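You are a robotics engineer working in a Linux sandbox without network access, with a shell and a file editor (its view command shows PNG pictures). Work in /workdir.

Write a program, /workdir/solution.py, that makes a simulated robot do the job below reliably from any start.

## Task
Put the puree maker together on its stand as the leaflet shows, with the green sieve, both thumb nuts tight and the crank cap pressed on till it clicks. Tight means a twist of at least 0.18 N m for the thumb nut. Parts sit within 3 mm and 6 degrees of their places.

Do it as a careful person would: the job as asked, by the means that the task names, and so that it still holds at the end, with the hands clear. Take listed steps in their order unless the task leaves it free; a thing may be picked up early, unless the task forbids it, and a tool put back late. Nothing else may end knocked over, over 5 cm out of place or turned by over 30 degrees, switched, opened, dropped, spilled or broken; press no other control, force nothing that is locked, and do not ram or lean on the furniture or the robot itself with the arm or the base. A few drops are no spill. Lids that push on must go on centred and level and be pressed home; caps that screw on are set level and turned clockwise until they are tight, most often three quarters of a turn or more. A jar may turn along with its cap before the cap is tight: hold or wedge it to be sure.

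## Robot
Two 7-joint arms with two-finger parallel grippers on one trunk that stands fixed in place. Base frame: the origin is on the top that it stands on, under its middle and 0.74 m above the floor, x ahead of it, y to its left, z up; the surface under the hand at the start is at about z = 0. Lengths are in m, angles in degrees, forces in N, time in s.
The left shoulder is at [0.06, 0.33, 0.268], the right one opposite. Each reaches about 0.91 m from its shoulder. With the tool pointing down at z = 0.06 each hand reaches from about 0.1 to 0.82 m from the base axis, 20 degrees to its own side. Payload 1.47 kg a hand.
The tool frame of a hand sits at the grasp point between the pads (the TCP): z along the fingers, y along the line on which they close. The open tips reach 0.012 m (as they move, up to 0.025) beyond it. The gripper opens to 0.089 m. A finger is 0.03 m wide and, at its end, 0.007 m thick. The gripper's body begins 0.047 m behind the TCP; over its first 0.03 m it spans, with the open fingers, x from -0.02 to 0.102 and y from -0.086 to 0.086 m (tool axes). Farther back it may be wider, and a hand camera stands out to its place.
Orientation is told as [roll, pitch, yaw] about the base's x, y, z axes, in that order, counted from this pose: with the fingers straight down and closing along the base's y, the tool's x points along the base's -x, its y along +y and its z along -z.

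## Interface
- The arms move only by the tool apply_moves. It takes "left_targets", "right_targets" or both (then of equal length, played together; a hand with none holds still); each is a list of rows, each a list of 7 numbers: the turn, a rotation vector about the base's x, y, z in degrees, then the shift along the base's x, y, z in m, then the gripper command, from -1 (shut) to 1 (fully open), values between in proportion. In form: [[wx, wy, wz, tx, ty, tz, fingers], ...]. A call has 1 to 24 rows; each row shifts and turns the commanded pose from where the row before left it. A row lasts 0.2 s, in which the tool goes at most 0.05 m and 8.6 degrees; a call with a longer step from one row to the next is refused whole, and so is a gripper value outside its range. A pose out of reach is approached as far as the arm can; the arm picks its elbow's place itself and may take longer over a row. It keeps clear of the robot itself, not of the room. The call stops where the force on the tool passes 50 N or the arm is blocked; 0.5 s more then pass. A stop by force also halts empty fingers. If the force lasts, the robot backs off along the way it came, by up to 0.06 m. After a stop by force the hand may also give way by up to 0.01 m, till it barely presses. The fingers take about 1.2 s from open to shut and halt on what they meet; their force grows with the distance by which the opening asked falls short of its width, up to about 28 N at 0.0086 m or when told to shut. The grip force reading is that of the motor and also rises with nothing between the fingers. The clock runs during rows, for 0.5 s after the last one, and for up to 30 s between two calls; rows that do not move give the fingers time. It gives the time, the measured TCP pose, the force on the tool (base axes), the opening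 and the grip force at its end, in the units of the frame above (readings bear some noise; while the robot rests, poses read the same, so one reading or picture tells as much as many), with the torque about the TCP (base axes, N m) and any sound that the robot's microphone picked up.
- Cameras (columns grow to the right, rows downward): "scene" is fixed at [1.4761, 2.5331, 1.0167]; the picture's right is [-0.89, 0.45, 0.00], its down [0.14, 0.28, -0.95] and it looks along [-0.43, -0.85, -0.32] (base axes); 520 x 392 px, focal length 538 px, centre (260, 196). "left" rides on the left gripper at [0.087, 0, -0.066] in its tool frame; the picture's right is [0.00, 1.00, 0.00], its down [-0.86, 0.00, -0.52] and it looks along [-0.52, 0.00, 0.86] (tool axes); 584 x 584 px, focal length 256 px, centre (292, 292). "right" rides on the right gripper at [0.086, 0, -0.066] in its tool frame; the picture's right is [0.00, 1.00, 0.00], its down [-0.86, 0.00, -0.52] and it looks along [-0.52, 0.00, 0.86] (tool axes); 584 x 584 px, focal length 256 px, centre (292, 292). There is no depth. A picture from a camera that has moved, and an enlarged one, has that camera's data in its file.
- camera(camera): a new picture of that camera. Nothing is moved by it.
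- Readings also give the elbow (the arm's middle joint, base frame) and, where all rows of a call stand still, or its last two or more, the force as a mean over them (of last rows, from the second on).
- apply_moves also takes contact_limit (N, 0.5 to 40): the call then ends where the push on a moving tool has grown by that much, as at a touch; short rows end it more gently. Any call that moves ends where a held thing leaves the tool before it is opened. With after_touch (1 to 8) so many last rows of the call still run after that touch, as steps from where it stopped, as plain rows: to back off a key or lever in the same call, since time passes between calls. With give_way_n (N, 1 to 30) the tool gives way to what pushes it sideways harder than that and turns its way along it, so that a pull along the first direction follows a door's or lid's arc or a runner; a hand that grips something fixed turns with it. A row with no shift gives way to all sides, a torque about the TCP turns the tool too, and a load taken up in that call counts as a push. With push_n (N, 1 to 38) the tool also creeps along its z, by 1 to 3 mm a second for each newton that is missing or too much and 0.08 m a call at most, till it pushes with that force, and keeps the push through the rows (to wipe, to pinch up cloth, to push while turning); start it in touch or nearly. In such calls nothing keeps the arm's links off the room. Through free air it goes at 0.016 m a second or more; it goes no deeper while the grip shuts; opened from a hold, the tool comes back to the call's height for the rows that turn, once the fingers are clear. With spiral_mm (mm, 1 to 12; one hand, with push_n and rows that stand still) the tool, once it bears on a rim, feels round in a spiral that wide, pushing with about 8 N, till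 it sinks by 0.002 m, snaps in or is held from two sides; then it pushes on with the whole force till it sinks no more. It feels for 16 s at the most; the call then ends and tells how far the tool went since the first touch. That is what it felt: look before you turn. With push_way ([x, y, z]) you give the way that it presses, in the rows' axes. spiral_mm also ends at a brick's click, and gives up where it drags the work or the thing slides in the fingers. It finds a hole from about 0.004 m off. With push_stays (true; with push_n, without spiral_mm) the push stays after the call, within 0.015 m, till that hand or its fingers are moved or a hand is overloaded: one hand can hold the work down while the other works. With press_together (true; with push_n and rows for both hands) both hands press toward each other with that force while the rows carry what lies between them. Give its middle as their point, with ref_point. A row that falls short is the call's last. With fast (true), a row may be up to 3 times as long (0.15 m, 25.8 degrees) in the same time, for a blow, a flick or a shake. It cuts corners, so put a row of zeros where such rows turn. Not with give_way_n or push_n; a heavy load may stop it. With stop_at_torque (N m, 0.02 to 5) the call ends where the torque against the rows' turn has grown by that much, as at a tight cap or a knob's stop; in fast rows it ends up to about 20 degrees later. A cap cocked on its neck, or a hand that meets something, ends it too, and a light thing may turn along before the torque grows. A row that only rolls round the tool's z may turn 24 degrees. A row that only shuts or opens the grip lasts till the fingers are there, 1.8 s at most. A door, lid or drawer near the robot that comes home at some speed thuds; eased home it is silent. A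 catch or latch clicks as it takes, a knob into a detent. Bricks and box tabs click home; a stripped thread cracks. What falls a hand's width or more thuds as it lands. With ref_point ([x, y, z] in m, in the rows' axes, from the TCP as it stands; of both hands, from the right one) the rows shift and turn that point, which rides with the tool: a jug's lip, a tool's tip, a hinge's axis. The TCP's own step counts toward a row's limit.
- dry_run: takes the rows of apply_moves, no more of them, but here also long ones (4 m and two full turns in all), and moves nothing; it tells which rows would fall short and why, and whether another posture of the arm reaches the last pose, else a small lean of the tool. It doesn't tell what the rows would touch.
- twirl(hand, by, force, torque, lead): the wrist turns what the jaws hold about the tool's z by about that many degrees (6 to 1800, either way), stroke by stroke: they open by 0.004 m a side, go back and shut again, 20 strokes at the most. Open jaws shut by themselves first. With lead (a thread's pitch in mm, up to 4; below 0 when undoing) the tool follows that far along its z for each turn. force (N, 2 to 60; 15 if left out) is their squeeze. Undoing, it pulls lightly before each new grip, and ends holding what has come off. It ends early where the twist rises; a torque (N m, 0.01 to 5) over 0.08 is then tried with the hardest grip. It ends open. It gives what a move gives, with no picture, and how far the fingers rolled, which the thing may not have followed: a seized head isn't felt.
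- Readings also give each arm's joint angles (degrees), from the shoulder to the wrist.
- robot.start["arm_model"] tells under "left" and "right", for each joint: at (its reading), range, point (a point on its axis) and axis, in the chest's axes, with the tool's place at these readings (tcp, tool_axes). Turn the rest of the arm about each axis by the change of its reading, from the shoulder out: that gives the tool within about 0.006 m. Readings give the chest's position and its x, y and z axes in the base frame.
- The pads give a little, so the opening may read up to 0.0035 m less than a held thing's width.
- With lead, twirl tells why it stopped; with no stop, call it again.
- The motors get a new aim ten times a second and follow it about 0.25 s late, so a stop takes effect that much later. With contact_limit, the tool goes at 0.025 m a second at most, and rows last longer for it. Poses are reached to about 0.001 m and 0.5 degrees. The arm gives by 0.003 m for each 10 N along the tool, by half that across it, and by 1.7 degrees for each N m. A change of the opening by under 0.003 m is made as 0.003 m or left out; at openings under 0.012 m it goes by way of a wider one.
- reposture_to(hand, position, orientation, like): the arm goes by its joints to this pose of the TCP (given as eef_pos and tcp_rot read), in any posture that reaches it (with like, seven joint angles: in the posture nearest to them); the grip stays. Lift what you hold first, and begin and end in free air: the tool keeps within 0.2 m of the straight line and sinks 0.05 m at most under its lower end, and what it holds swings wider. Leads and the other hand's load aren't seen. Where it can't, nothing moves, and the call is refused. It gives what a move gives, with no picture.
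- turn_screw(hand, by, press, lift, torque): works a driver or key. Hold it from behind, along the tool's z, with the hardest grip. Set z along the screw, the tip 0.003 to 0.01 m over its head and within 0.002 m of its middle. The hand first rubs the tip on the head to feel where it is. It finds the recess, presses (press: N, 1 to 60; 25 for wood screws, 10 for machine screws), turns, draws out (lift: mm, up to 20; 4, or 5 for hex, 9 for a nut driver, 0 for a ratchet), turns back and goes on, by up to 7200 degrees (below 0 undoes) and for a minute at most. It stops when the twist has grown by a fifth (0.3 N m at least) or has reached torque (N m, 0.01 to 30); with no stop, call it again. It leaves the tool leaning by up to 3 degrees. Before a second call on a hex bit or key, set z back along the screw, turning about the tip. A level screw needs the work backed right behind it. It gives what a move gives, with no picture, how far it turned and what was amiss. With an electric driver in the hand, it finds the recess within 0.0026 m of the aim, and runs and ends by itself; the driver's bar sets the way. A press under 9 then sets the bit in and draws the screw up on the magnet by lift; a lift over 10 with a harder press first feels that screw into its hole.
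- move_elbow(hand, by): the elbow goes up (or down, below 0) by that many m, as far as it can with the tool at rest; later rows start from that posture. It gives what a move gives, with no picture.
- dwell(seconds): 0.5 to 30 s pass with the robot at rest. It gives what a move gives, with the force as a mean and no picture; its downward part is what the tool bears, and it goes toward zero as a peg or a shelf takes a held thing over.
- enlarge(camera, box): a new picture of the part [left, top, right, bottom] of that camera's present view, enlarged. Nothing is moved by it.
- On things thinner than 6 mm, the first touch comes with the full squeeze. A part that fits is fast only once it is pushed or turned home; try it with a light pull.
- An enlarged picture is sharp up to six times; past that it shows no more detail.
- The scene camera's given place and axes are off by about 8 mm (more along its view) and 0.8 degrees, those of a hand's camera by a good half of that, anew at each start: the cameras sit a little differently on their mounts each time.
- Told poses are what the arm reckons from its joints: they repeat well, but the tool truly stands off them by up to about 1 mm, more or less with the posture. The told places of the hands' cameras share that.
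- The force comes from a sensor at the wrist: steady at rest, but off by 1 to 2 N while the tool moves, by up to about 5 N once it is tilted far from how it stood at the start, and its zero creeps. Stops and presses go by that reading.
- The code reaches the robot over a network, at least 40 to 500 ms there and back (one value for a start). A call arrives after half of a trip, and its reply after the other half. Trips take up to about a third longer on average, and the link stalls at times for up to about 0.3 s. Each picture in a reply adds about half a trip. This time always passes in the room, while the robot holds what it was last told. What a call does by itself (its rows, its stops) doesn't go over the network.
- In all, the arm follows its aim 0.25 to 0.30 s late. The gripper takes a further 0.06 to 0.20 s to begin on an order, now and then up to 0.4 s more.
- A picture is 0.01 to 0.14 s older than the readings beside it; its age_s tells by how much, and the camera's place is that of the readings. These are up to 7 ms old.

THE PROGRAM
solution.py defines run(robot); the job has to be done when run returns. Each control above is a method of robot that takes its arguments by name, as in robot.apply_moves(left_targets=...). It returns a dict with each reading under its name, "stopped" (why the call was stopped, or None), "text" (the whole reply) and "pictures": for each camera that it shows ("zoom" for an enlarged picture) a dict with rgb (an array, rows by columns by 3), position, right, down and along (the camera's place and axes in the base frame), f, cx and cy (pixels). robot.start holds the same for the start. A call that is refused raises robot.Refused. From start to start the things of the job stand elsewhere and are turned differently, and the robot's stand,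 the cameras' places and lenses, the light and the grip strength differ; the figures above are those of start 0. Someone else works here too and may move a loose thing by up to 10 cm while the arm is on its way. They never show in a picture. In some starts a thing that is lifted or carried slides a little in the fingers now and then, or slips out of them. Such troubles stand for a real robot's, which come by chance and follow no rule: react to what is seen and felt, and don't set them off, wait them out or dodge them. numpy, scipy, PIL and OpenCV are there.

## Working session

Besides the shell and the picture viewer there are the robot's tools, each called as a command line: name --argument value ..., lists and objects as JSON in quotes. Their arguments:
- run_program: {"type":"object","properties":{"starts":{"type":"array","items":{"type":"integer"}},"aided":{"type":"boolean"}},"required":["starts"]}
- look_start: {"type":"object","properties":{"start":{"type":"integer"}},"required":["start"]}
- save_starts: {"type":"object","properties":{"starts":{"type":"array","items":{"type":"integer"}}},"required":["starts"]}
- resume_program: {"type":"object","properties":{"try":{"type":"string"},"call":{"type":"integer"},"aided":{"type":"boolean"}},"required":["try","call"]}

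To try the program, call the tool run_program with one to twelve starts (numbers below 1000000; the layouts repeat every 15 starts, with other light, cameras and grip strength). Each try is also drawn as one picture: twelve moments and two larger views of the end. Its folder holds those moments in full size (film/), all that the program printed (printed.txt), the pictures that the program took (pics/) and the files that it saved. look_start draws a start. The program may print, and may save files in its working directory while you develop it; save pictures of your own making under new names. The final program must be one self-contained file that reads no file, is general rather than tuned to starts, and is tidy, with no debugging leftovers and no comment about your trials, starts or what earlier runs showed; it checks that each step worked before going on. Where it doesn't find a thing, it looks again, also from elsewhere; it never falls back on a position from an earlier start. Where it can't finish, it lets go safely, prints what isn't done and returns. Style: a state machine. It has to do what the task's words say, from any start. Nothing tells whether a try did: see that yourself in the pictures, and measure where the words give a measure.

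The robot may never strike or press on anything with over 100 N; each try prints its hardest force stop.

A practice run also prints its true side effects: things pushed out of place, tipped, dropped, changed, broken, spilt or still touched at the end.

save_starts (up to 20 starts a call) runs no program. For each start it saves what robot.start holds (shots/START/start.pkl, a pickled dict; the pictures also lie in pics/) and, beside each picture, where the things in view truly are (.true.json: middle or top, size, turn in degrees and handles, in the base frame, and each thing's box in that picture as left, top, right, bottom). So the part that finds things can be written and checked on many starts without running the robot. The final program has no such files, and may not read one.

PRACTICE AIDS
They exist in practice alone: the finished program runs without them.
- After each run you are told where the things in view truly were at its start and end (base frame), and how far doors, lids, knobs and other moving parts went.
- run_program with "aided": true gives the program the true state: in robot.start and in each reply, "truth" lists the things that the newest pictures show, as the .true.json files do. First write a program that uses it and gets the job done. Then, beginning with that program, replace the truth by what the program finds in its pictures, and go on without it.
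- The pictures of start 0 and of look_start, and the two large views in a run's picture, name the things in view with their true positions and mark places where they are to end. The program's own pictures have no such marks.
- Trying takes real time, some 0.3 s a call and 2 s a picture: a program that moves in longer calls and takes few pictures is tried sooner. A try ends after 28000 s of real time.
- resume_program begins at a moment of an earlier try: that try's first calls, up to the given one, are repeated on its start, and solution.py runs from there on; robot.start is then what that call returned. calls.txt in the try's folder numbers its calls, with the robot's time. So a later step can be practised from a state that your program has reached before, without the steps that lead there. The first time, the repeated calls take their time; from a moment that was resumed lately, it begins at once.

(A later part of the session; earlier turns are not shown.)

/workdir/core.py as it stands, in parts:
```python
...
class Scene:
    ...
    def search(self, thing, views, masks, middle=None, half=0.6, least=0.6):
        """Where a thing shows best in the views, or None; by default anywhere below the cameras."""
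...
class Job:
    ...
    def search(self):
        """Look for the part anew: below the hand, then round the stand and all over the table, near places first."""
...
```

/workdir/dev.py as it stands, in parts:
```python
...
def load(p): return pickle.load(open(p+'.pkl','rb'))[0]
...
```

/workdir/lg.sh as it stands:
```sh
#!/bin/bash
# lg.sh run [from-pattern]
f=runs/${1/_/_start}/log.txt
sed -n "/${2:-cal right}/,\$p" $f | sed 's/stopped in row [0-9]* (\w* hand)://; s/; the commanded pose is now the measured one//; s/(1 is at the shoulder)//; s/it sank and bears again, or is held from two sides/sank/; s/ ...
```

```bash
cd /workdir && ./lg.sh 039_229 AFRESH 170 | head -60; echo; ./lg.sh 039_237 AFRESH 170 | sed -n 8,45p
```

```text
498s c263 v69 AFRESH
511s c267 v69   reposture left 1 0.30 [-61.0 0.00 121.0 85.0 0.00 95.0 -0.00] [60.0 -55.0 0.00 133.0 0.00 71.0 0.00]
514s c268 v69   reposture left 1 0.30 [-61.0 0.00 121.0 85.0 0.00 95.0 -0.00] [60.0 -55.0 0.00 133.0 0.00 71.0 0.00]
546s c287 v75 leaflet 5.2
560s c296 v79 cal right [-1.5 -2.4 13.0 -2.6 0.40 1.1] [301.1 -187.3 0.00] -45.2 0.87
586s c311 v83 cal left [0.44 1.3 3.3 4.1 0.19 -0.14] [300.9 -187.8 0.00] -44.8 0.88
586s c311 v83 missing (crock, second thumb nut) early (first thumb nut, crank cap)
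614s c316 v84 FIRST THUMB NUT left cost 10.6 aside 0 [-74 35 1 103 -1 42 -40] [-46 40 -3 95 3 46 -50] ()
614s c317 v84    * dry left hand would fall short: row 1, 2, 3, 4 (row 1: the arm would meet the other arm; short by 0.22 m and 10.0 degrees; another posture of the arm r
614s c317 v84   shun pick
614s c318 v84 REFUSED reposture_to it found no way there; nothing moved
614s c319 v84    * dry left hand would fall short: row 4, 5, 6, 7, 8 (row 4: the arm would meet the other arm; short by 0.0 m and 9.0 degrees; another posture of the arm 
614s c319 v84   BY ROWS False [-17.0 -1.00 25.0 0.00 -10.0 -1.00 -185.0]
632s c327 v85 FIRST THUMB NUT left cost 10.9 aside 0 [-58 36 -18 103 16 43 140] [-49 42 -1 90 1 48 130] ()
632s c328 v85    * dry left hand would fall short: row 1, 2, 3, 4 (row 1: the arm would meet the other arm; short by 0.233 m and 4.0 degrees; another posture of the arm r
632s c328 v85   shun pick
648s c335 v86 FIRST THUMB NUT right cost 14.4 aside 24 [14 -17 2 172 30 43 30] [-15 14 5 134 -6 56 -5] ()
652s c339 v87   hover [1.3 0.22] -4.5 0.92
657s c341 v87   blocked [-0.19 1.1 -7.5] [0.13 0.05 -0.29] [0.50 0.00 0.10]
668s c348 v88 FIRST THUMB NUT right cost 14.3 aside 24 [58 -19 -47 170 3 42 -140] [-9 25 26 123 14 47 -130] ()
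672s c352 v89   hover [0.02 0.50] -3.7 0.81
678s c354 v89   blocked [-0.08 0.01 -7.3] [0.27 -0.48 0.11] [-1.1 -0.70 1.8]
686s c361 v90 FIRST THUMB NUT right cost 16.0 aside 24 [13 -20 1 175 34 41 -145] [-9 30 29 115 2 56 -140] ()
690s c365 v91   hover [0.63 0.49] -1.1 0.83
695s c367 v91   blocked [-0.61 -0.15 -7.7] [0.14 -0.00 0.35] [-0.20 0.00 -0.30]
714s c378 v92 FIRST THUMB NUT left cost 16.4 aside 0 [-72 35 -2 103 1 42 -25] [-79 7 1 148 0 25 -10] ()
714s c379 v92    * dry left hand would fall short: row 1, 2, 3, 4 (row 1: the arm would meet the other arm; short by 0.232 m and 5.0 degrees; another posture of the arm r
714s c379 v92   shun pick
729s c386 v93 FIRST THUMB NUT right cost 16.3 aside 13 [-36 -66 76 174 77 81 15] [6 21 16 125 5 44 40] ()
733s c390 v94   hover [0.31 0.19] 0.31 0.85
740s c392 v94   blocked [-0.56 0.60 -6.2] [0.19 -0.22 0.07] [-1.4 -0.50 2.1]
748s c399 v95 FIRST THUMB NUT right cost 16.3 aside 0 [83 -70 -80 178 -79 70 -50] [64 -5 12 163 3 22 -40] ()
752s c403 v96   hover [0.25 0.71] 13.1 0.82
758s c405 v96   blocked [0.63 -0.01 -6.5] [0.19 -0.23 0.04] [-0.90 -0.50 2.2]
767s c412 v97 FIRST THUMB NUT right cost 16.3 aside 0 [-12 -66 78 178 77 66 -140] [64 -5 12 163 3 22 -130] ()
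772s c416 v98   hover [0.41 0.70] 9.6 0.75
779s c418 v98   blocked [-0.21 0.46 -6.6] [0.14 -0.01 0.06] [-0.40 0.40 0.80]
788s c425 v99 FIRST THUMB NUT right cost 16.5 aside 24 [-16 -23 35 173 49 49 25] [1 28 18 115 8 57 35] ()
792s c429 v100   hover [2.0 -0.94] -9.8 0.82
797s c431 v100   blocked [-0.62 0.58 -7.0] [-0.23 -0.19 -0.08] [-0.50 0.00 0.20]
814s c442 v101 FIRST THUMB NUT left cost 16.2 aside 13 [-71 29 -4 116 18 24 140] [-90 10 15 143 20 31 65] ()
818s c446 v102   hover [0.22 1.4] -29.1 0.86
822s c447 v102   blocked [-0.73 -0.01 -11.1] [-0.01 -0.19 0.89] [-1.1 0.60 -0.80]
830s c453 v102 REFUSED reposture_to it found no way there; nothing moved
830s c454 v102    * dry left hand would fall short: row 5, 6, 7, 8 (row 5: the arm would meet the robot's body; short by 0.018 m and 0.0 degrees; no clear posture reaches
830s c454 v102   BY ROWS False [0.00 20.0 0.00 -1.00 20.0 3.0 0.00]
835s c458 v103 FIRST THUMB NUT right cost 17.7 aside 24 [36 -15 -20 170 17 43 30] [-9 25 26 123 14 47 50] ()
840s c462 v104   hover [0.64 -0.23] 1.0 0.83
846s c464 v104   blocked [-0.50 0.67 -6.8] [0.44 -0.34 0.04] [-0.10 0.10 -0.40]
854s c471 v105 FIRST THUMB NUT right cost 17.0 aside 13 [92 -49 -63 178 -71 60 145] [-9 -6 5 162 -24 30 130] ()
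858s c475 v106   hover [2.2 -2.2] 1.9 0.96
863s c477 v106   blocked [-0.42 0.24 -6.5] [0.44 -0.52 -0.10] [-0.10 0.40 0.80]
875s c484 v107 FIRST THUMB NUT right cost 19.1 aside 24 [58 -19 -47 170 3 42 -140] [-9 25 26 123 14 47 -130] ()
879s c488 v108   hover [-0.31 0.42] -3.7 0.81
884s c490 v108   blocked [-0.44 -0.21 -7.5] [0.16 -0.08 -0.04] [-0.10 -0.30 -0.10]
900s c499 v109 FIRST THUMB NUT left cost 20.5 aside 13 [-78 29 3 117 11 23 -35] [-70 65 3 52 -3 50 0] ()
900s c501 v109    * dry left hand would fall short: row 7, 8, 9, 10 (row 7: the arm would meet the other arm; short by 0.011 m and 2.0 degrees; another posture of the arm
900s c502 v109    * dry left hand would fall short: row 6, 7, 8, 9, 10, 11, 12, 13, 14, 15, 16 (row 6: the arm would meet the other arm; short by 0.007 m and 0.0 degrees;
904s c505 v110   hover [1.7 -0.72] -20.3 0.96
909s c507 v110   blocked [0.07 -0.22 -6.9] [-0.08 -0.06 -0.01] [-0.10 -0.30 -0.10]

363s c176 v47 FIRST THUMB NUT left cost 12.0 aside 24 [-76 22 17 138 -1 -2 -15] [-74 33 24 119 1 9 -35] ()
368s c180 v48   hover [1.4 -0.89] -8.5 1.00
374s c182 v48   blocked [1.2 0.28 -5.9] [0.02 -0.21 -0.08] [-0.50 0.40 1.5]
392s c192 v49 FIRST THUMB NUT right cost 16.7 aside 24 [-8 8 33 148 35 35 50] [-9 21 1 123 7 59 10] ()
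397s c196 v50   hover [0.07 -0.07] -1.3 0.80
403s c198 v50   blocked [1.1 -3.0 -7.6] [-0.16 -0.11 0.33] [-0.20 0.00 0.90]
414s c205 v51 FIRST THUMB NUT right cost 15.0 aside 13 [13 3 27 154 -35 24 -75] [7 12 -7 138 -12 40 -35] ()
420s c209 v52   hover [0.17 0.30] 6.7 0.90
425s c211 v52   blocked [0.41 1.6 -6.8] [-0.11 0.19 -0.19] [0.00 0.30 1.00]
444s c221 v53 FIRST THUMB NUT left cost 14.0 aside 0 [-61 28 3 115 -3 37 0] [-50 40 2 95 -1 46 -25] ()
449s c225 v54   hover [0.83 0.35] -1.6 0.85
455s c227 v54   blocked [0.62 0.47 -5.7] [-0.00 0.00 0.02] [-0.10 0.20 0.80]
474s c237 v55 FIRST THUMB NUT right cost 17.0 aside 24 [-8 8 33 148 35 35 -130] [-3 30 25 114 4 56 -140] ()
479s c241 v56   hover [0.16 0.19] -6.2 0.87
485s c243 v56   blocked [1.2 0.47 -6.8] [0.19 -0.09 -0.15] [0.30 -0.20 0.70]
496s c250 v57 FIRST THUMB NUT right cost 13.7 aside 0 [37 4 0 152 0 24 70] [68 -2 8 160 1 22 75] ()
501s c254 v58   hover [0.50 0.05] -2.1 0.76
507s c256 v58   blocked [1.4 -2.0 -6.3] [0.08 0.31 0.02] [-0.10 -0.50 1.2]
525s c266 v59 FIRST THUMB NUT left cost 14.5 aside 0 [-38 30 -20 114 16 39 145] [-46 40 -3 95 3 46 130] ()
530s c270 v60   hover [0.49 -0.36] 2.0 0.78
536s c272 v60   blocked [0.19 0.02 -5.2] [0.11 0.17 -0.06] [0.10 0.40 1.00]
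555s c282 v61 FIRST THUMB NUT right cost 22.1 aside 24 [-8 8 33 148 35 35 50] [66 33 6 104 -2 67 5] ()
560s c286 v62   hover [-0.22 0.21] -1.6 0.82
566s c288 v62   blocked [0.85 -2.2 -7.5] [-0.13 0.02 -0.05] [0.40 0.20 0.50]
577s c295 v63 FIRST THUMB NUT right cost 15.3 aside 13 [84 3 -43 155 -29 22 -80] [78 17 -1 130 -4 46 -10] ()
583s c299 v64   hover [0.54 0.89] 3.5 0.94
588s c301 v64   blocked [0.38 0.91 -6.5] [0.18 0.24 0.07] [0.00 -0.30 1.4]
597s c308 v65 FIRST THUMB NUT right cost 14.2 aside 0 [25 4 12 152 -2 24 -105] [78 10 -2 143 1 27 -105] ()
602s c312 v66   hover [0.30 0.00] 7.4 0.75
608s c314 v66   blocked [0.58 1.3 -6.4] [-0.14 -0.03 0.35] [0.60 0.40 0.70]
620s c321 v67 FIRST THUMB NUT right cost 16.4 aside 13 [13 3 27 154 -35 24 105] [75 21 1 125 -17 42 135] ()
624s c325 v68   hover [0.65 -0.01] -8.4 0.96
630s c327 v68   blocked [0.42 -1.7 -6.4] [-0.14 -0.03 0.16] [-0.50 -0.10 1.6]
639s c334 v69 FIRST THUMB NUT right cost 18.4 aside 13 [51 4 -9 150 -25 30 120] [84 18 -7 130 -18 35 115] ()
644s c338 v70   hover [0.71 -0.21] 0.83 0.94
650s c340 v70   blocked [-0.29 -1.8 -6.3] [-0.25 -0.17 -0.26] [-0.50 0.20 1.2]
662s c347 v71 FIRST THUMB NUT right cost 18.9 aside 13 [50 4 -8 150 -25 30 -60] [78 23 -3 121 -9 47 -30] ()
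666s c351 v72   hover [0.40 0.66] -6.6 0.85
```

```bash
cd /workdir; grep -c blocked runs/03[36]_start*/log.txt | grep -v ":0" | xargs; grep -h blocked runs/036_start*/log.txt | cut -c1-110 | head -20; echo; grep -n -B7 -A4 -i "force" runs/039_start225/log.txt | cut -c1-200 | head -40
```

```text
64-359s c208 v50   shun pick
65-376s c215 v51 PADDLE left cost 7.2 aside 24 [-33 -20 9 166 2 58 -5] [-58 12 -1 130 -6 62 -10] ()
66-379s c219 v52   hover [0.04 -0.86] -0.25 0.50
67-384s c222 v53   down [-0.73 -0.07] -0.84 0.37
68-387s c225 v54   held 0.0112 0.35 [0.00 0.00 0.00] [0.00 0.00 0.00] 8
69-392s c227 v54   carried False 0.0500 [15 -4 -16 -2 3 5 -3]
70-392s c228 v55   held 0.0080 0.35 [0.00 0.00 0.00] [0.00 0.00 0.00] 8
71:394s c230 v55    * apply_moves stopped in row 1 (left hand): the force on the tool passed its limit at 54 N (the readings are from after the stop); the commanded pose is n {}
72-394s c230 v55   touch [6.3 -9.6 33.6] [0.90 -0.20 6.1]
73-414s c241 v57 SECOND THUMB NUT right cost 11.9 aside 0 [56 36 1 102 -1 43 0] [49 45 -1 86 1 50 -20] (MOVED paddle)
74-418s c243 v58 SECOND THUMB NUT right cost 12.8 aside 0 [55 36 2 102 -2 43 0] [49 45 -1 86 1 50 -20] ()
75-422s c247 v59   hover [-0.18 0.42] -4.1 0.74
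```

```bash
cd /workdir && awk '/SECOND THUMB NUT/{l=$0} END{print l}' runs/039_start229/log.txt | cut -c1-150; tail -25 runs/039_start229/log.txt | cut -c1-170; python3 - <<'E'
import glob,pickle
last=None
for f in sorted(glob.glob('runs/039_start229/v/*.pkl')):
    d=pickle.load(open(f,'rb'))
    n=[(t['centre'],t.get('tilt')) for t in d['truth'] or [] if t['name']=='thumb nut']
    n=[x for x in n if x[0][0]<.33 and x[0][1]>-.1 or x[0][2]>.012 and x[0][2]<.13]
    if n and n!=last: print(f[-7:-4],d['step'],d['fn'],n); last=n
E
```

```text
310s c180 v51 SECOND THUMB NUT right cost 3.7 aside 0 [13 24 3 122 -2 34 -105] [11 -1 42 155 1 26 -135] ()
1796s c995 v217   search 2 None
1812s c1000 v217   reposture left 1 0.30 [-72.0 1.00 113.0 85.0 -1.00 95.0 -140.0] [40.0 -57.0 0.00 137.0 0.00 100.0 -140.0]
1815s c1001 v217   reposture left 1 0.30 [-72.0 1.00 113.0 85.0 -1.00 95.0 -140.0] [40.0 -57.0 0.00 137.0 0.00 100.0 -140.0]
1828s c1006 v218   search 1 [0.01 0.72 0.0143]
1840s c1012 v221   match 0.12
1840s c1013 v222   search 0 [-0.17 0.58 0.0143]
1852s c1019 v225   match 0.03
1852s c1020 v226   search 0 [-0.11 0.68 0.0143]
1866s c1026 v229   match 0.08
1866s c1027 v230   search 0 [-0.24 0.57 0.0143]
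1876s c1033 v233   match 0.00
1876s c1034 v234   search 0 [0.06 0.50 0.0143]
1884s c1040 v237   match 0.00
1895s c1045 v240   search 2 None
1904s c1049 v242   search 2 None
1913s c1053 v244   search 2 None
1923s c1057 v246   search 2 None
1923s c1058 v246 REFUSED reposture_to it found no way there; nothing moved
1929s c1060 v246   BY ROWS True [11.0 2.0 -22.0 -1.00 14.0 2.0 -6.0]
1948s c1071 v250   search 4 None
1955s c1075 v252   search 2 None
1965s c1079 v254   search 2 None
1973s c1083 v256   search 2 None
1982s c1087 v258   search 2 None
1986s c1088 v258 end
045 first thumb nut ['measure_held', 'carry'] [([0.542, -0.198, 0.039], 0)]
046 first thumb nut ['measure_held', 'seat'] [([0.217, -0.221, 0.059], 0)]
135 first thumb nut ['measure_held', 'carry'] [([0.323, -0.377, 0.039], 0)]
136 first thumb nut ['measure_held', 'seat'] [([0.457, -0.141, 0.037], 0)]
182 first thumb nut ['measure_held', 'carry'] [([0.459, -0.139, 0.038], 0)]
```

```bash
cd /workdir && awk '$1+0>=235 && $1+0<=498' runs/039_start229/log.txt | cut -c1-170 | grep -v reposture | tail -42; echo; sed -n 52,74p runs/039_start225/log.txt | cut -c1-200; python3 rv.py 039_225 52 53 54 55 -56 -57 -33 -35
```

```text
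242s c134 v41   match 0.94
242s c134 v41   EXAMINE 3  0 0 [0.54 -0.20 0.00] 27.0
256s c140 v42 FIRST THUMB NUT left cost 4.3 aside 13 [-38 55 -11 70 0 46 45] [-61 38 -10 96 -7 53 120] ()
261s c144 v43   hover [1.2 -0.61] -2.8 1.00
266s c147 v44   down [-0.26 -0.13] -0.06 0.84
269s c150 v45   held 0.0267 1.00 [-0.28 -0.69 0.63] [-0.29 0.34 2.0] 4
269s c151 v45    * dry left hand would fall short: row 6, 7 (row 6: the arm is stretched; short by 0.01 m and 3.0 degrees; another posture of the arm reaches the last pos
277s c154 v45   carried True 0.0500 [19 0 -23 0 16 4 -13]
277s c155 v46   held 0.0267 1.00 [-0.20 0.02 0.25] [0.34 0.24 -1.8] 4
279s c157 v46   touch [0.14 0.08 -3.2] [0.00 0.50 -0.10]
298s c169 v48 SECOND THUMB NUT right cost 3.6 aside 0 [13 24 3 122 -2 34 30] [11 -1 42 155 1 26 45] ()
302s c173 v49   hover [0.00 0.00] 0.00 0.00
302s c173 v49   shun pick
308s c178 v50 SECOND THUMB NUT right cost 3.7 aside 0 [13 24 3 122 -2 34 -105] [11 -1 42 155 1 26 -135] (MOVED crock)
310s c180 v51 SECOND THUMB NUT right cost 3.7 aside 0 [13 24 3 122 -2 34 -105] [11 -1 42 155 1 26 -135] ()
314s c184 v52   hover [0.00 0.00] 0.00 0.00
324s c191 v55   search 2 None
328s c193 v56   search 1 [0.10 -0.26 0.0143]
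343s c201 v59   match 0.29
343s c202 v60   search 0 [0.41 -0.33 0.0143]
354s c208 v63   match 0.59
354s c208 v63   EXAMINE 3  90 0 [0.43 -0.32 0.0143] -140.0
402s c221 v63   shun pick
448s c234 v63   shun pick
467s c240 v64 CRANK CAP left cost 2.3 aside 13 [-48 68 0 47 5 53 -20] [-67 35 -4 105 -1 28 15] ()
470s c244 v65   hover [-0.24 0.44] 0.0000 1.00
475s c247 v66   down [0.07 0.31] 0.0000 1.00
478s c250 v67   held 0.0228 0.71 [-0.29 -0.77 0.27] [-0.15 -0.09 0.63] 2
484s c252 v67   carried True 0.03 [14 -5 -16 -1 14 8 -10]
484s c253 v68   held 0.0228 0.63 [-2.3 -0.01 2.7] [0.11 -2.5 0.05] 8
487s c255 v68   touch [-0.60 -0.22 -3.8] [-0.50 0.10 -0.30]
498s c263 v69 AFRESH

218s c141 v33   held 0.0228 1.00 [0.17 -0.06 -0.15] [0.05 -0.05 0.00] 2
221s c143 v33   touch [0.17 -0.46 -3.2] [0.30 0.10 -0.10]
231s c151 v34 AFRESH
260s c169 v40 leaflet 5.1
275s c178 v44 cal right [2.3 -0.67 0.98 -5.3 -2.8 -4.1] [306.9 195.9 0.00] -134.8 0.91
301s c193 v48 cal left [-1.6 6.5 -12.3 -1.4 0.16 -2.0] [307.7 195.4 0.00] -135.2 0.89
301s c193 v48 missing () early (paddle, second thumb nut, crank cap)
350s c203 v49 PADDLE right cost 6.0 aside 13 [62 31 13 107 4 33 -45] [38 36 9 99 6 37 -50] ()
350s c204 v49    * dry right hand would fall short: row 1, 2, 3, 4 (row 1: the arm would meet the other arm; short by 0.161 m and 0.0 degrees; no clear posture reaches the last pose f
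350s c204 v49   shun pick
359s c207 v50 PADDLE right cost 6.0 aside 13 [58 33 16 104 4 37 120] [34 38 13 95 5 41 115] ()
359s c208 v50    * dry right hand would fall short: row 4 (row 4: the arm would meet the other arm; short by 0.012 m and 0.0 degrees; no clear posture reaches the last pose from here;
359s c208 v50   shun pick
376s c215 v51 PADDLE left cost 7.2 aside 24 [-33 -20 9 166 2 58 -5] [-58 12 -1 130 -6 62 -10] ()
379s c219 v52   hover [0.04 -0.86] -0.25 0.50
384s c222 v53   down [-0.73 -0.07] -0.84 0.37
387s c225 v54   held 0.0112 0.35 [0.00 0.00 0.00] [0.00 0.00 0.00] 8
392s c227 v54   carried False 0.0500 [15 -4 -16 -2 3 5 -3]
392s c228 v55   held 0.0080 0.35 [0.00 0.00 0.00] [0.00 0.00 0.00] 8
394s c230 v55    * apply_moves stopped in row 1 (left hand): the force on the tool passed its limit at 54 N (the readings are from after the stop); the commanded pose is n {}
394s c230 v55   touch [6.3 -9.6 33.6] [0.90 -0.20 6.1]
414s c241 v57 SECOND THUMB NUT right cost 11.9 aside 0 [56 36 1 102 -1 43 0] [49 45 -1 86 1 50 -20] (MOVED paddle)
418s c243 v58 SECOND THUMB NUT right cost 12.8 aside 0 [55 36 2 102 -2 43 0] [49 45 -1 86 1 50 -20] ()
```

View /workdir/tmp/a.png

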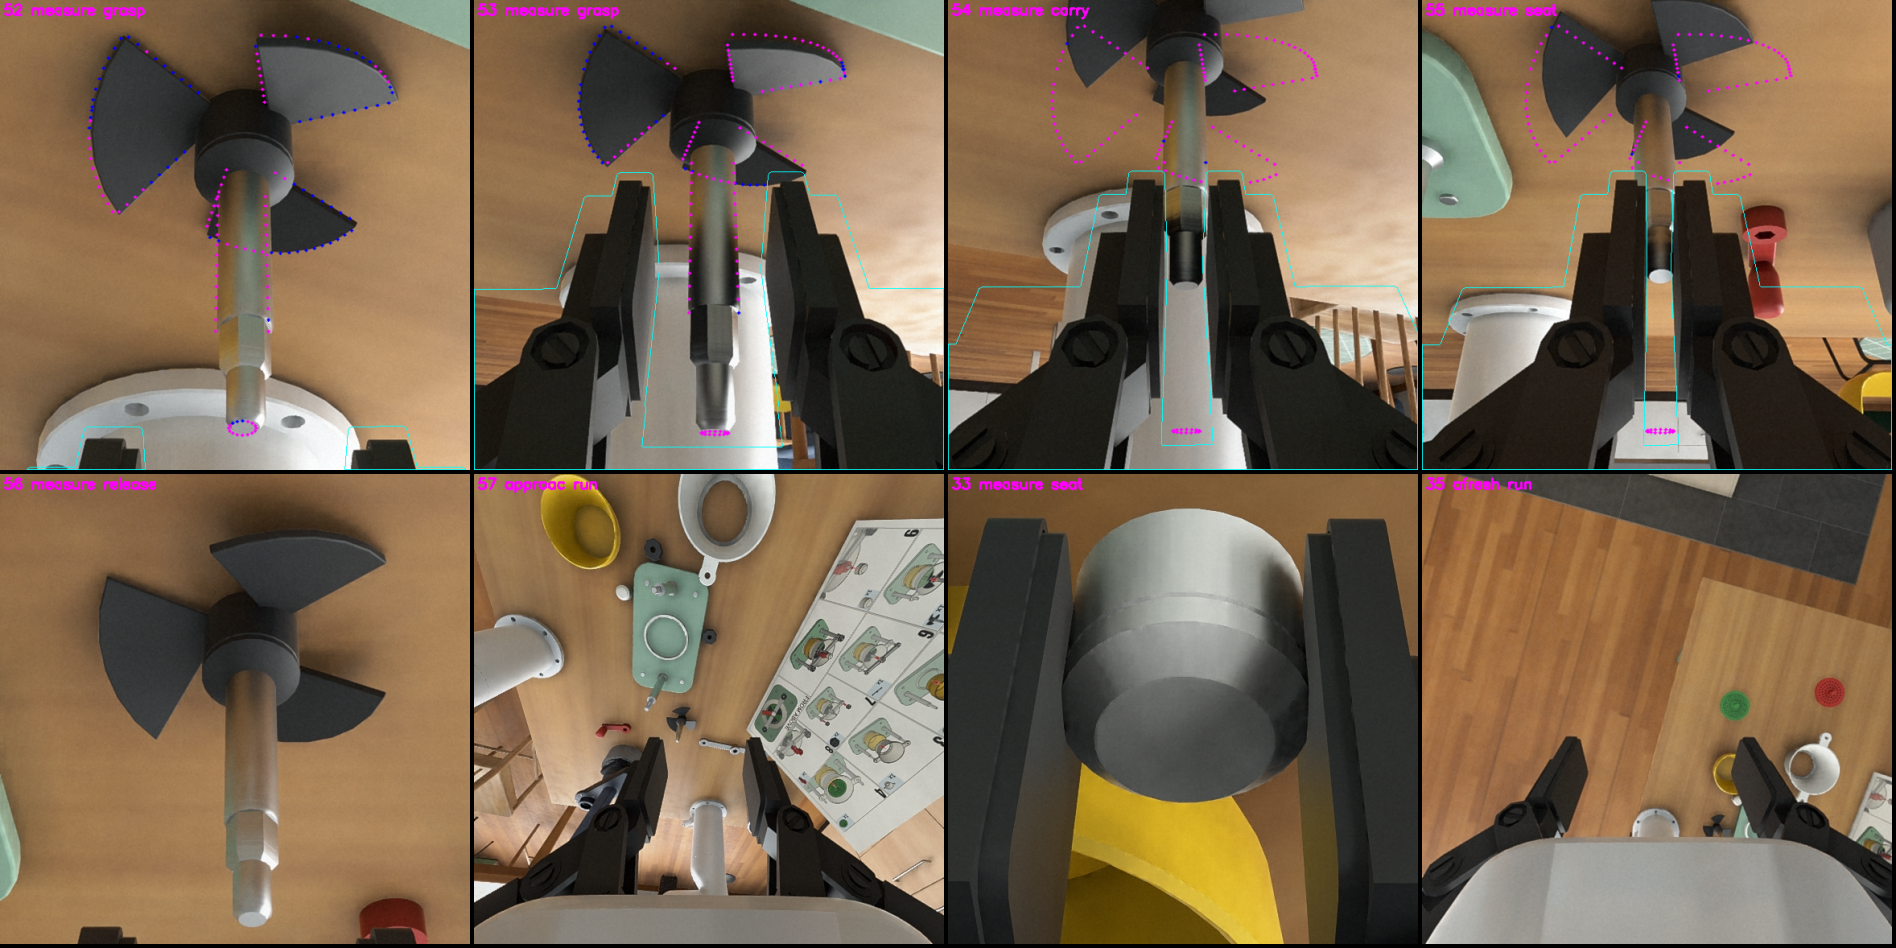

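```bash
cd /workdir && python3 - <<'E'
import glob,re,collections
cnt=collections.Counter(); bad=[]
for f in sorted(glob.glob('runs/0[23]*/log.txt')):
    if f[5:8]<'024': continue
    step=None
    for l in open(f):
        m=re.search(r'v\d+ ([A-Z ]+) (left|right) cost',l)
        if m: step=m.group(1).split()[-1]
        m=re.search(r'v(\d+) +held (\S+) (\S+) \[(.*?)\]',l)
        if m:
            cnt[step]+=1
            z=[float(x) for x in m.group(4).split()]
            if float(m.group(3))<=.36 or max(map(abs,z))>11: bad.append((step,f[5:17],m.group(1),m.group(2),m.group(3),z))
print(cnt)
for b in sorted(bad): print(*b)
E
python3 - <<'E'
import glob,pickle
last=None
for f in sorted(glob.glob('/workdir/runs/039_start229/v/*.pkl'))[:70]:
    d=pickle.load(open(f,'rb'))
    n=sorted((t['centre'],t.get('tilt')) for t in d['truth'] or [] if t['name']=='thumb nut')
    if n and n!=last: print(f[-7:-4],d['step'],d['fn'],n); last=n
E
sed -n 1,30p runs/039_start229/log.txt | cut -c1-160 | grep -v reposture
```

```text
Counter({'NUT': 642, 'HOPPER': 467, 'BOWL': 333, 'SIEVE': 214, 'CAP': 214, 'BAR': 210, 'PADDLE': 189, 'CRANK': 188})
BOWL 026_start133 19 0.0072 0.35 [0.0, 0.0, 0.0]
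BOWL 034_start184 26 0.0072 0.35 [-4.2, 4.4, -1.6]
CAP 024_start114 101 0.0228 0.35 [0.0, 0.0, 0.0]
CAP 026_start140 24 0.0229 0.35 [0.0, 0.0, 0.0]
CAP 027_start151 188 0.0224 0.35 [0.0, 0.0, 0.0]
CAP 032_start155 24 0.0228 0.35 [0.0, 0.0, 0.0]
CAP 036_start194 93 0.0228 0.36 [0.01, -0.0, -0.05]
CAP 039_start226 75 0.0229 0.35 [-0.21, -0.28, -0.08]
CAP 039_start227 85 0.0234 0.35 [0.0, 0.0, 0.0]
CAP 039_start227 86 0.0234 0.35 [0.0, 0.0, 0.0]
CAP 039_start232 33 0.0229 0.35 [0.0, 0.0, 0.0]
CAP 039_start234 31 0.0229 0.35 [-0.05, 0.61, 0.09]
CRANK 032_start160 102 0.0248 0.35 [0.0, 0.0, 0.0]
CRANK 032_start160 103 0.0244 0.35 [0.0, 0.0, 0.0]
HOPPER 024_start122 31 0.0044 0.35 [0.0, 0.0, 0.0]
HOPPER 025_start114 42 0.0044 0.58 [-13.9, -2.3, -2.7]
HOPPER 026_start140 46 0.0028 0.35 [0.0, 0.0, 0.0]
HOPPER 026_start140 47 0.0025 0.35 [0.0, 0.0, 0.0]
NUT 032_start155 140 0.0296 0.35 [0.0, 0.0, 0.0]
NUT 032_start155 141 0.0296 0.35 [0.0, 0.0, 0.0]
NUT 033_start172 72 0.0272 0.35 [0.0, 0.0, 0.0]
PADDLE 026_start141 57 0.0100 0.35 [0.0, 0.0, 0.0]
PADDLE 026_start141 58 0.0104 0.35 [0.0, 0.0, 0.0]
PADDLE 027_start145 57 0.0120 0.35 [-0.27, 0.02, -0.02]
PADDLE 032_start163 48 0.0120 0.35 [0.0, 0.0, 0.0]
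PADDLE 039_start225 54 0.0112 0.35 [0.0, 0.0, 0.0]
PADDLE 039_start225 55 0.0080 0.35 [0.0, 0.0, 0.0]
001 bowl ['survey', 'run'] [([0.177, -0.297, 0.009], 0), ([0.541, -0.199, 0.009], 0)]
018 first thumb nut ['measure', 'grasp'] [([0.092, -0.27, 0.009], 0), ([0.541, -0.199, 0.009], 0)]
045 first thumb nut ['measure_held', 'carry'] [([0.092, -0.27, 0.009], 0), ([0.542, -0.198, 0.039], 0)]
046 first thumb nut ['measure_held', 'seat'] [([0.092, -0.27, 0.009], 0), ([0.217, -0.221, 0.059], 0)]
047 first thumb nut ['measure', 'release'] [([0.092, -0.27, 0.009], 0), ([0.217, -0.221, 0.009], 0)]
29s c19 v6 leaflet 5.3
43s c28 v10 cal right [-1.4 -1.6 13.2 -0.17 0.32 2.0] [301.5 -187.2 0.00] -45.2 0.88
69s c43 v14 cal left [0.21 1.0 3.3 3.5 0.28 -0.28] [300.9 -187.8 0.00] -44.8 0.88
69s c43 v14 missing (crock) early (first thumb nut)
69s c43 v14 TIGHT first thumb nut 100 [-35.7 -83.7 0.00]
69s c43 v14 TIGHT second thumb nut 100 [-118.2 70.4 0.00]
69s c43 v14 TIGHT crank cap 100 [22.5 -82.4 0.00]
104s c48 v15 FIRST THUMB NUT left cost 3.3 aside 24 [-54 50 -24 83 -7 52 -80] [-57 50 -16 75 -4 74 -40] ()
104s c49 v15    * dry left hand would fall short: row 4 (row 4: the arm would meet the other arm; short by 0.019 m and 0.0 degrees; no clear posture reaches the
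104s c49 v15   shun pick
116s c56 v16 FIRST THUMB NUT right cost 4.8 aside 24 [38 -23 -18 175 -15 52 0] [28 -18 -12 170 18 47 30] ()
121s c60 v17   hover [0.39 0.71] -5.3 0.94
126s c63 v18   down [0.01 1.7] -16.5 0.21
133s c70 v19 FIRST THUMB NUT right cost 4.5 aside 24 [29 -22 -10 175 -9 51 0] [28 -18 -12 170 18 47 30] ()
138s c74 v20   hover [0.00 0.00] 0.00 0.00
138s c74 v20   shun pick
144s c79 v21 FIRST THUMB NUT right cost 7.6 aside 24 [44 -75 -86 175 -61 80 -105] [73 -22 -57 165 -10 50 -145] ()
149s c83 v22   hover [0.00 0.00] 0.00 0.00
151s c86 v23   search 0 [0.10 -0.26 0.0143]
164s c94 v26   match 0.30
164s c95 v27   search 0 [0.40 -0.32 0.0143]
175s c101 v30   match 0.57
175s c101 v30   EXAMINE 3  90 0 [0.42 -0.32 0.0143] -140.0
189s c104 v30 FIRST THUMB NUT right cost 19.0 FALLEN 90.0 90.0 lean 45.0 0.03 [0.54 -0.27 0.0143] [-110 47 74 162 -4 10 85] [-42 43 36 105 16 63 50]
198s c109 v30   TURN 0.00
203s c114 v31   search 0 [0.44 -0.30 0.0143]
216s c121 v34   match 0.40
226s c126 v37   search 2 None
230s c128 v38   search 1 [0.54 -0.21 0.0143]
242s c134 v41   match 0.94
```

```bash
cd /workdir && ls && wc -l src/*.py
```

```text
b2.sh
build.py
c1.py
c2.py
core.py
dev.py
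dims.py
dl.py
dl.sh
ed.py
g1.py
g2.py
g3.py
g4.py
kin.py
kin2.py
lg.sh
lib0.py
log.txt
mont.py
o1.py
o10.py
o11.py
o12.py
o13.py
o14.py
o15.py
o16.py
o17.py
o18.py
o19.py
o2.py
o20.py
o21.py
o22.py
o23.py
o24.py
o25.py
o26.py
o27.py
o28.py
o29.py
o3.py
o30.py
o31.py
o32.py
o33.py
o34.py
o35.py
o36.py
o37.py
o38.py
o39.py
o4.py
o40.py
o41.py
o42.py
o43.py
o44.py
o45.py
o46.py
o47.py
o48.py
o49.py
o5.py
o50.py
o51.py
o52.py
o53.py
o54.py
o55.py
o56.py
o57.py
o58.py
o59.py
o6.py
o60.py
o61.py
o62.py
o63.py
o64.py
o65.py
o66.py
o67.py
o68.py
o69.py
o7.py
o70.py
o71.py
o72.py
o73.py
o74.py
o75.py
o8.py
o9.py
off.py
pics
runs
rv.py
shots
show_truth.py
sm.py
solution.py
src
start0
t_caught.py
t_dev.py
t_drop.py
t_drop2.py
t_drop3.py
t_drop4.py
t_hop.py
t_miss.py
t_nut.py
t_probe.py
t_skip.py
t_slip.py
t_survey.py
t_tight.py
t_track.py
t_twist.py
tmp
v1.py
v2.py
  105 src/a_base.py
   92 src/b_kin.py
  234 src/c_shape.py
  232 src/d_view.py
  261 src/e_scene.py
  140 src/f_hand.py
  394 src/g_plan.py
  519 src/h_job.py
 1977 total
```

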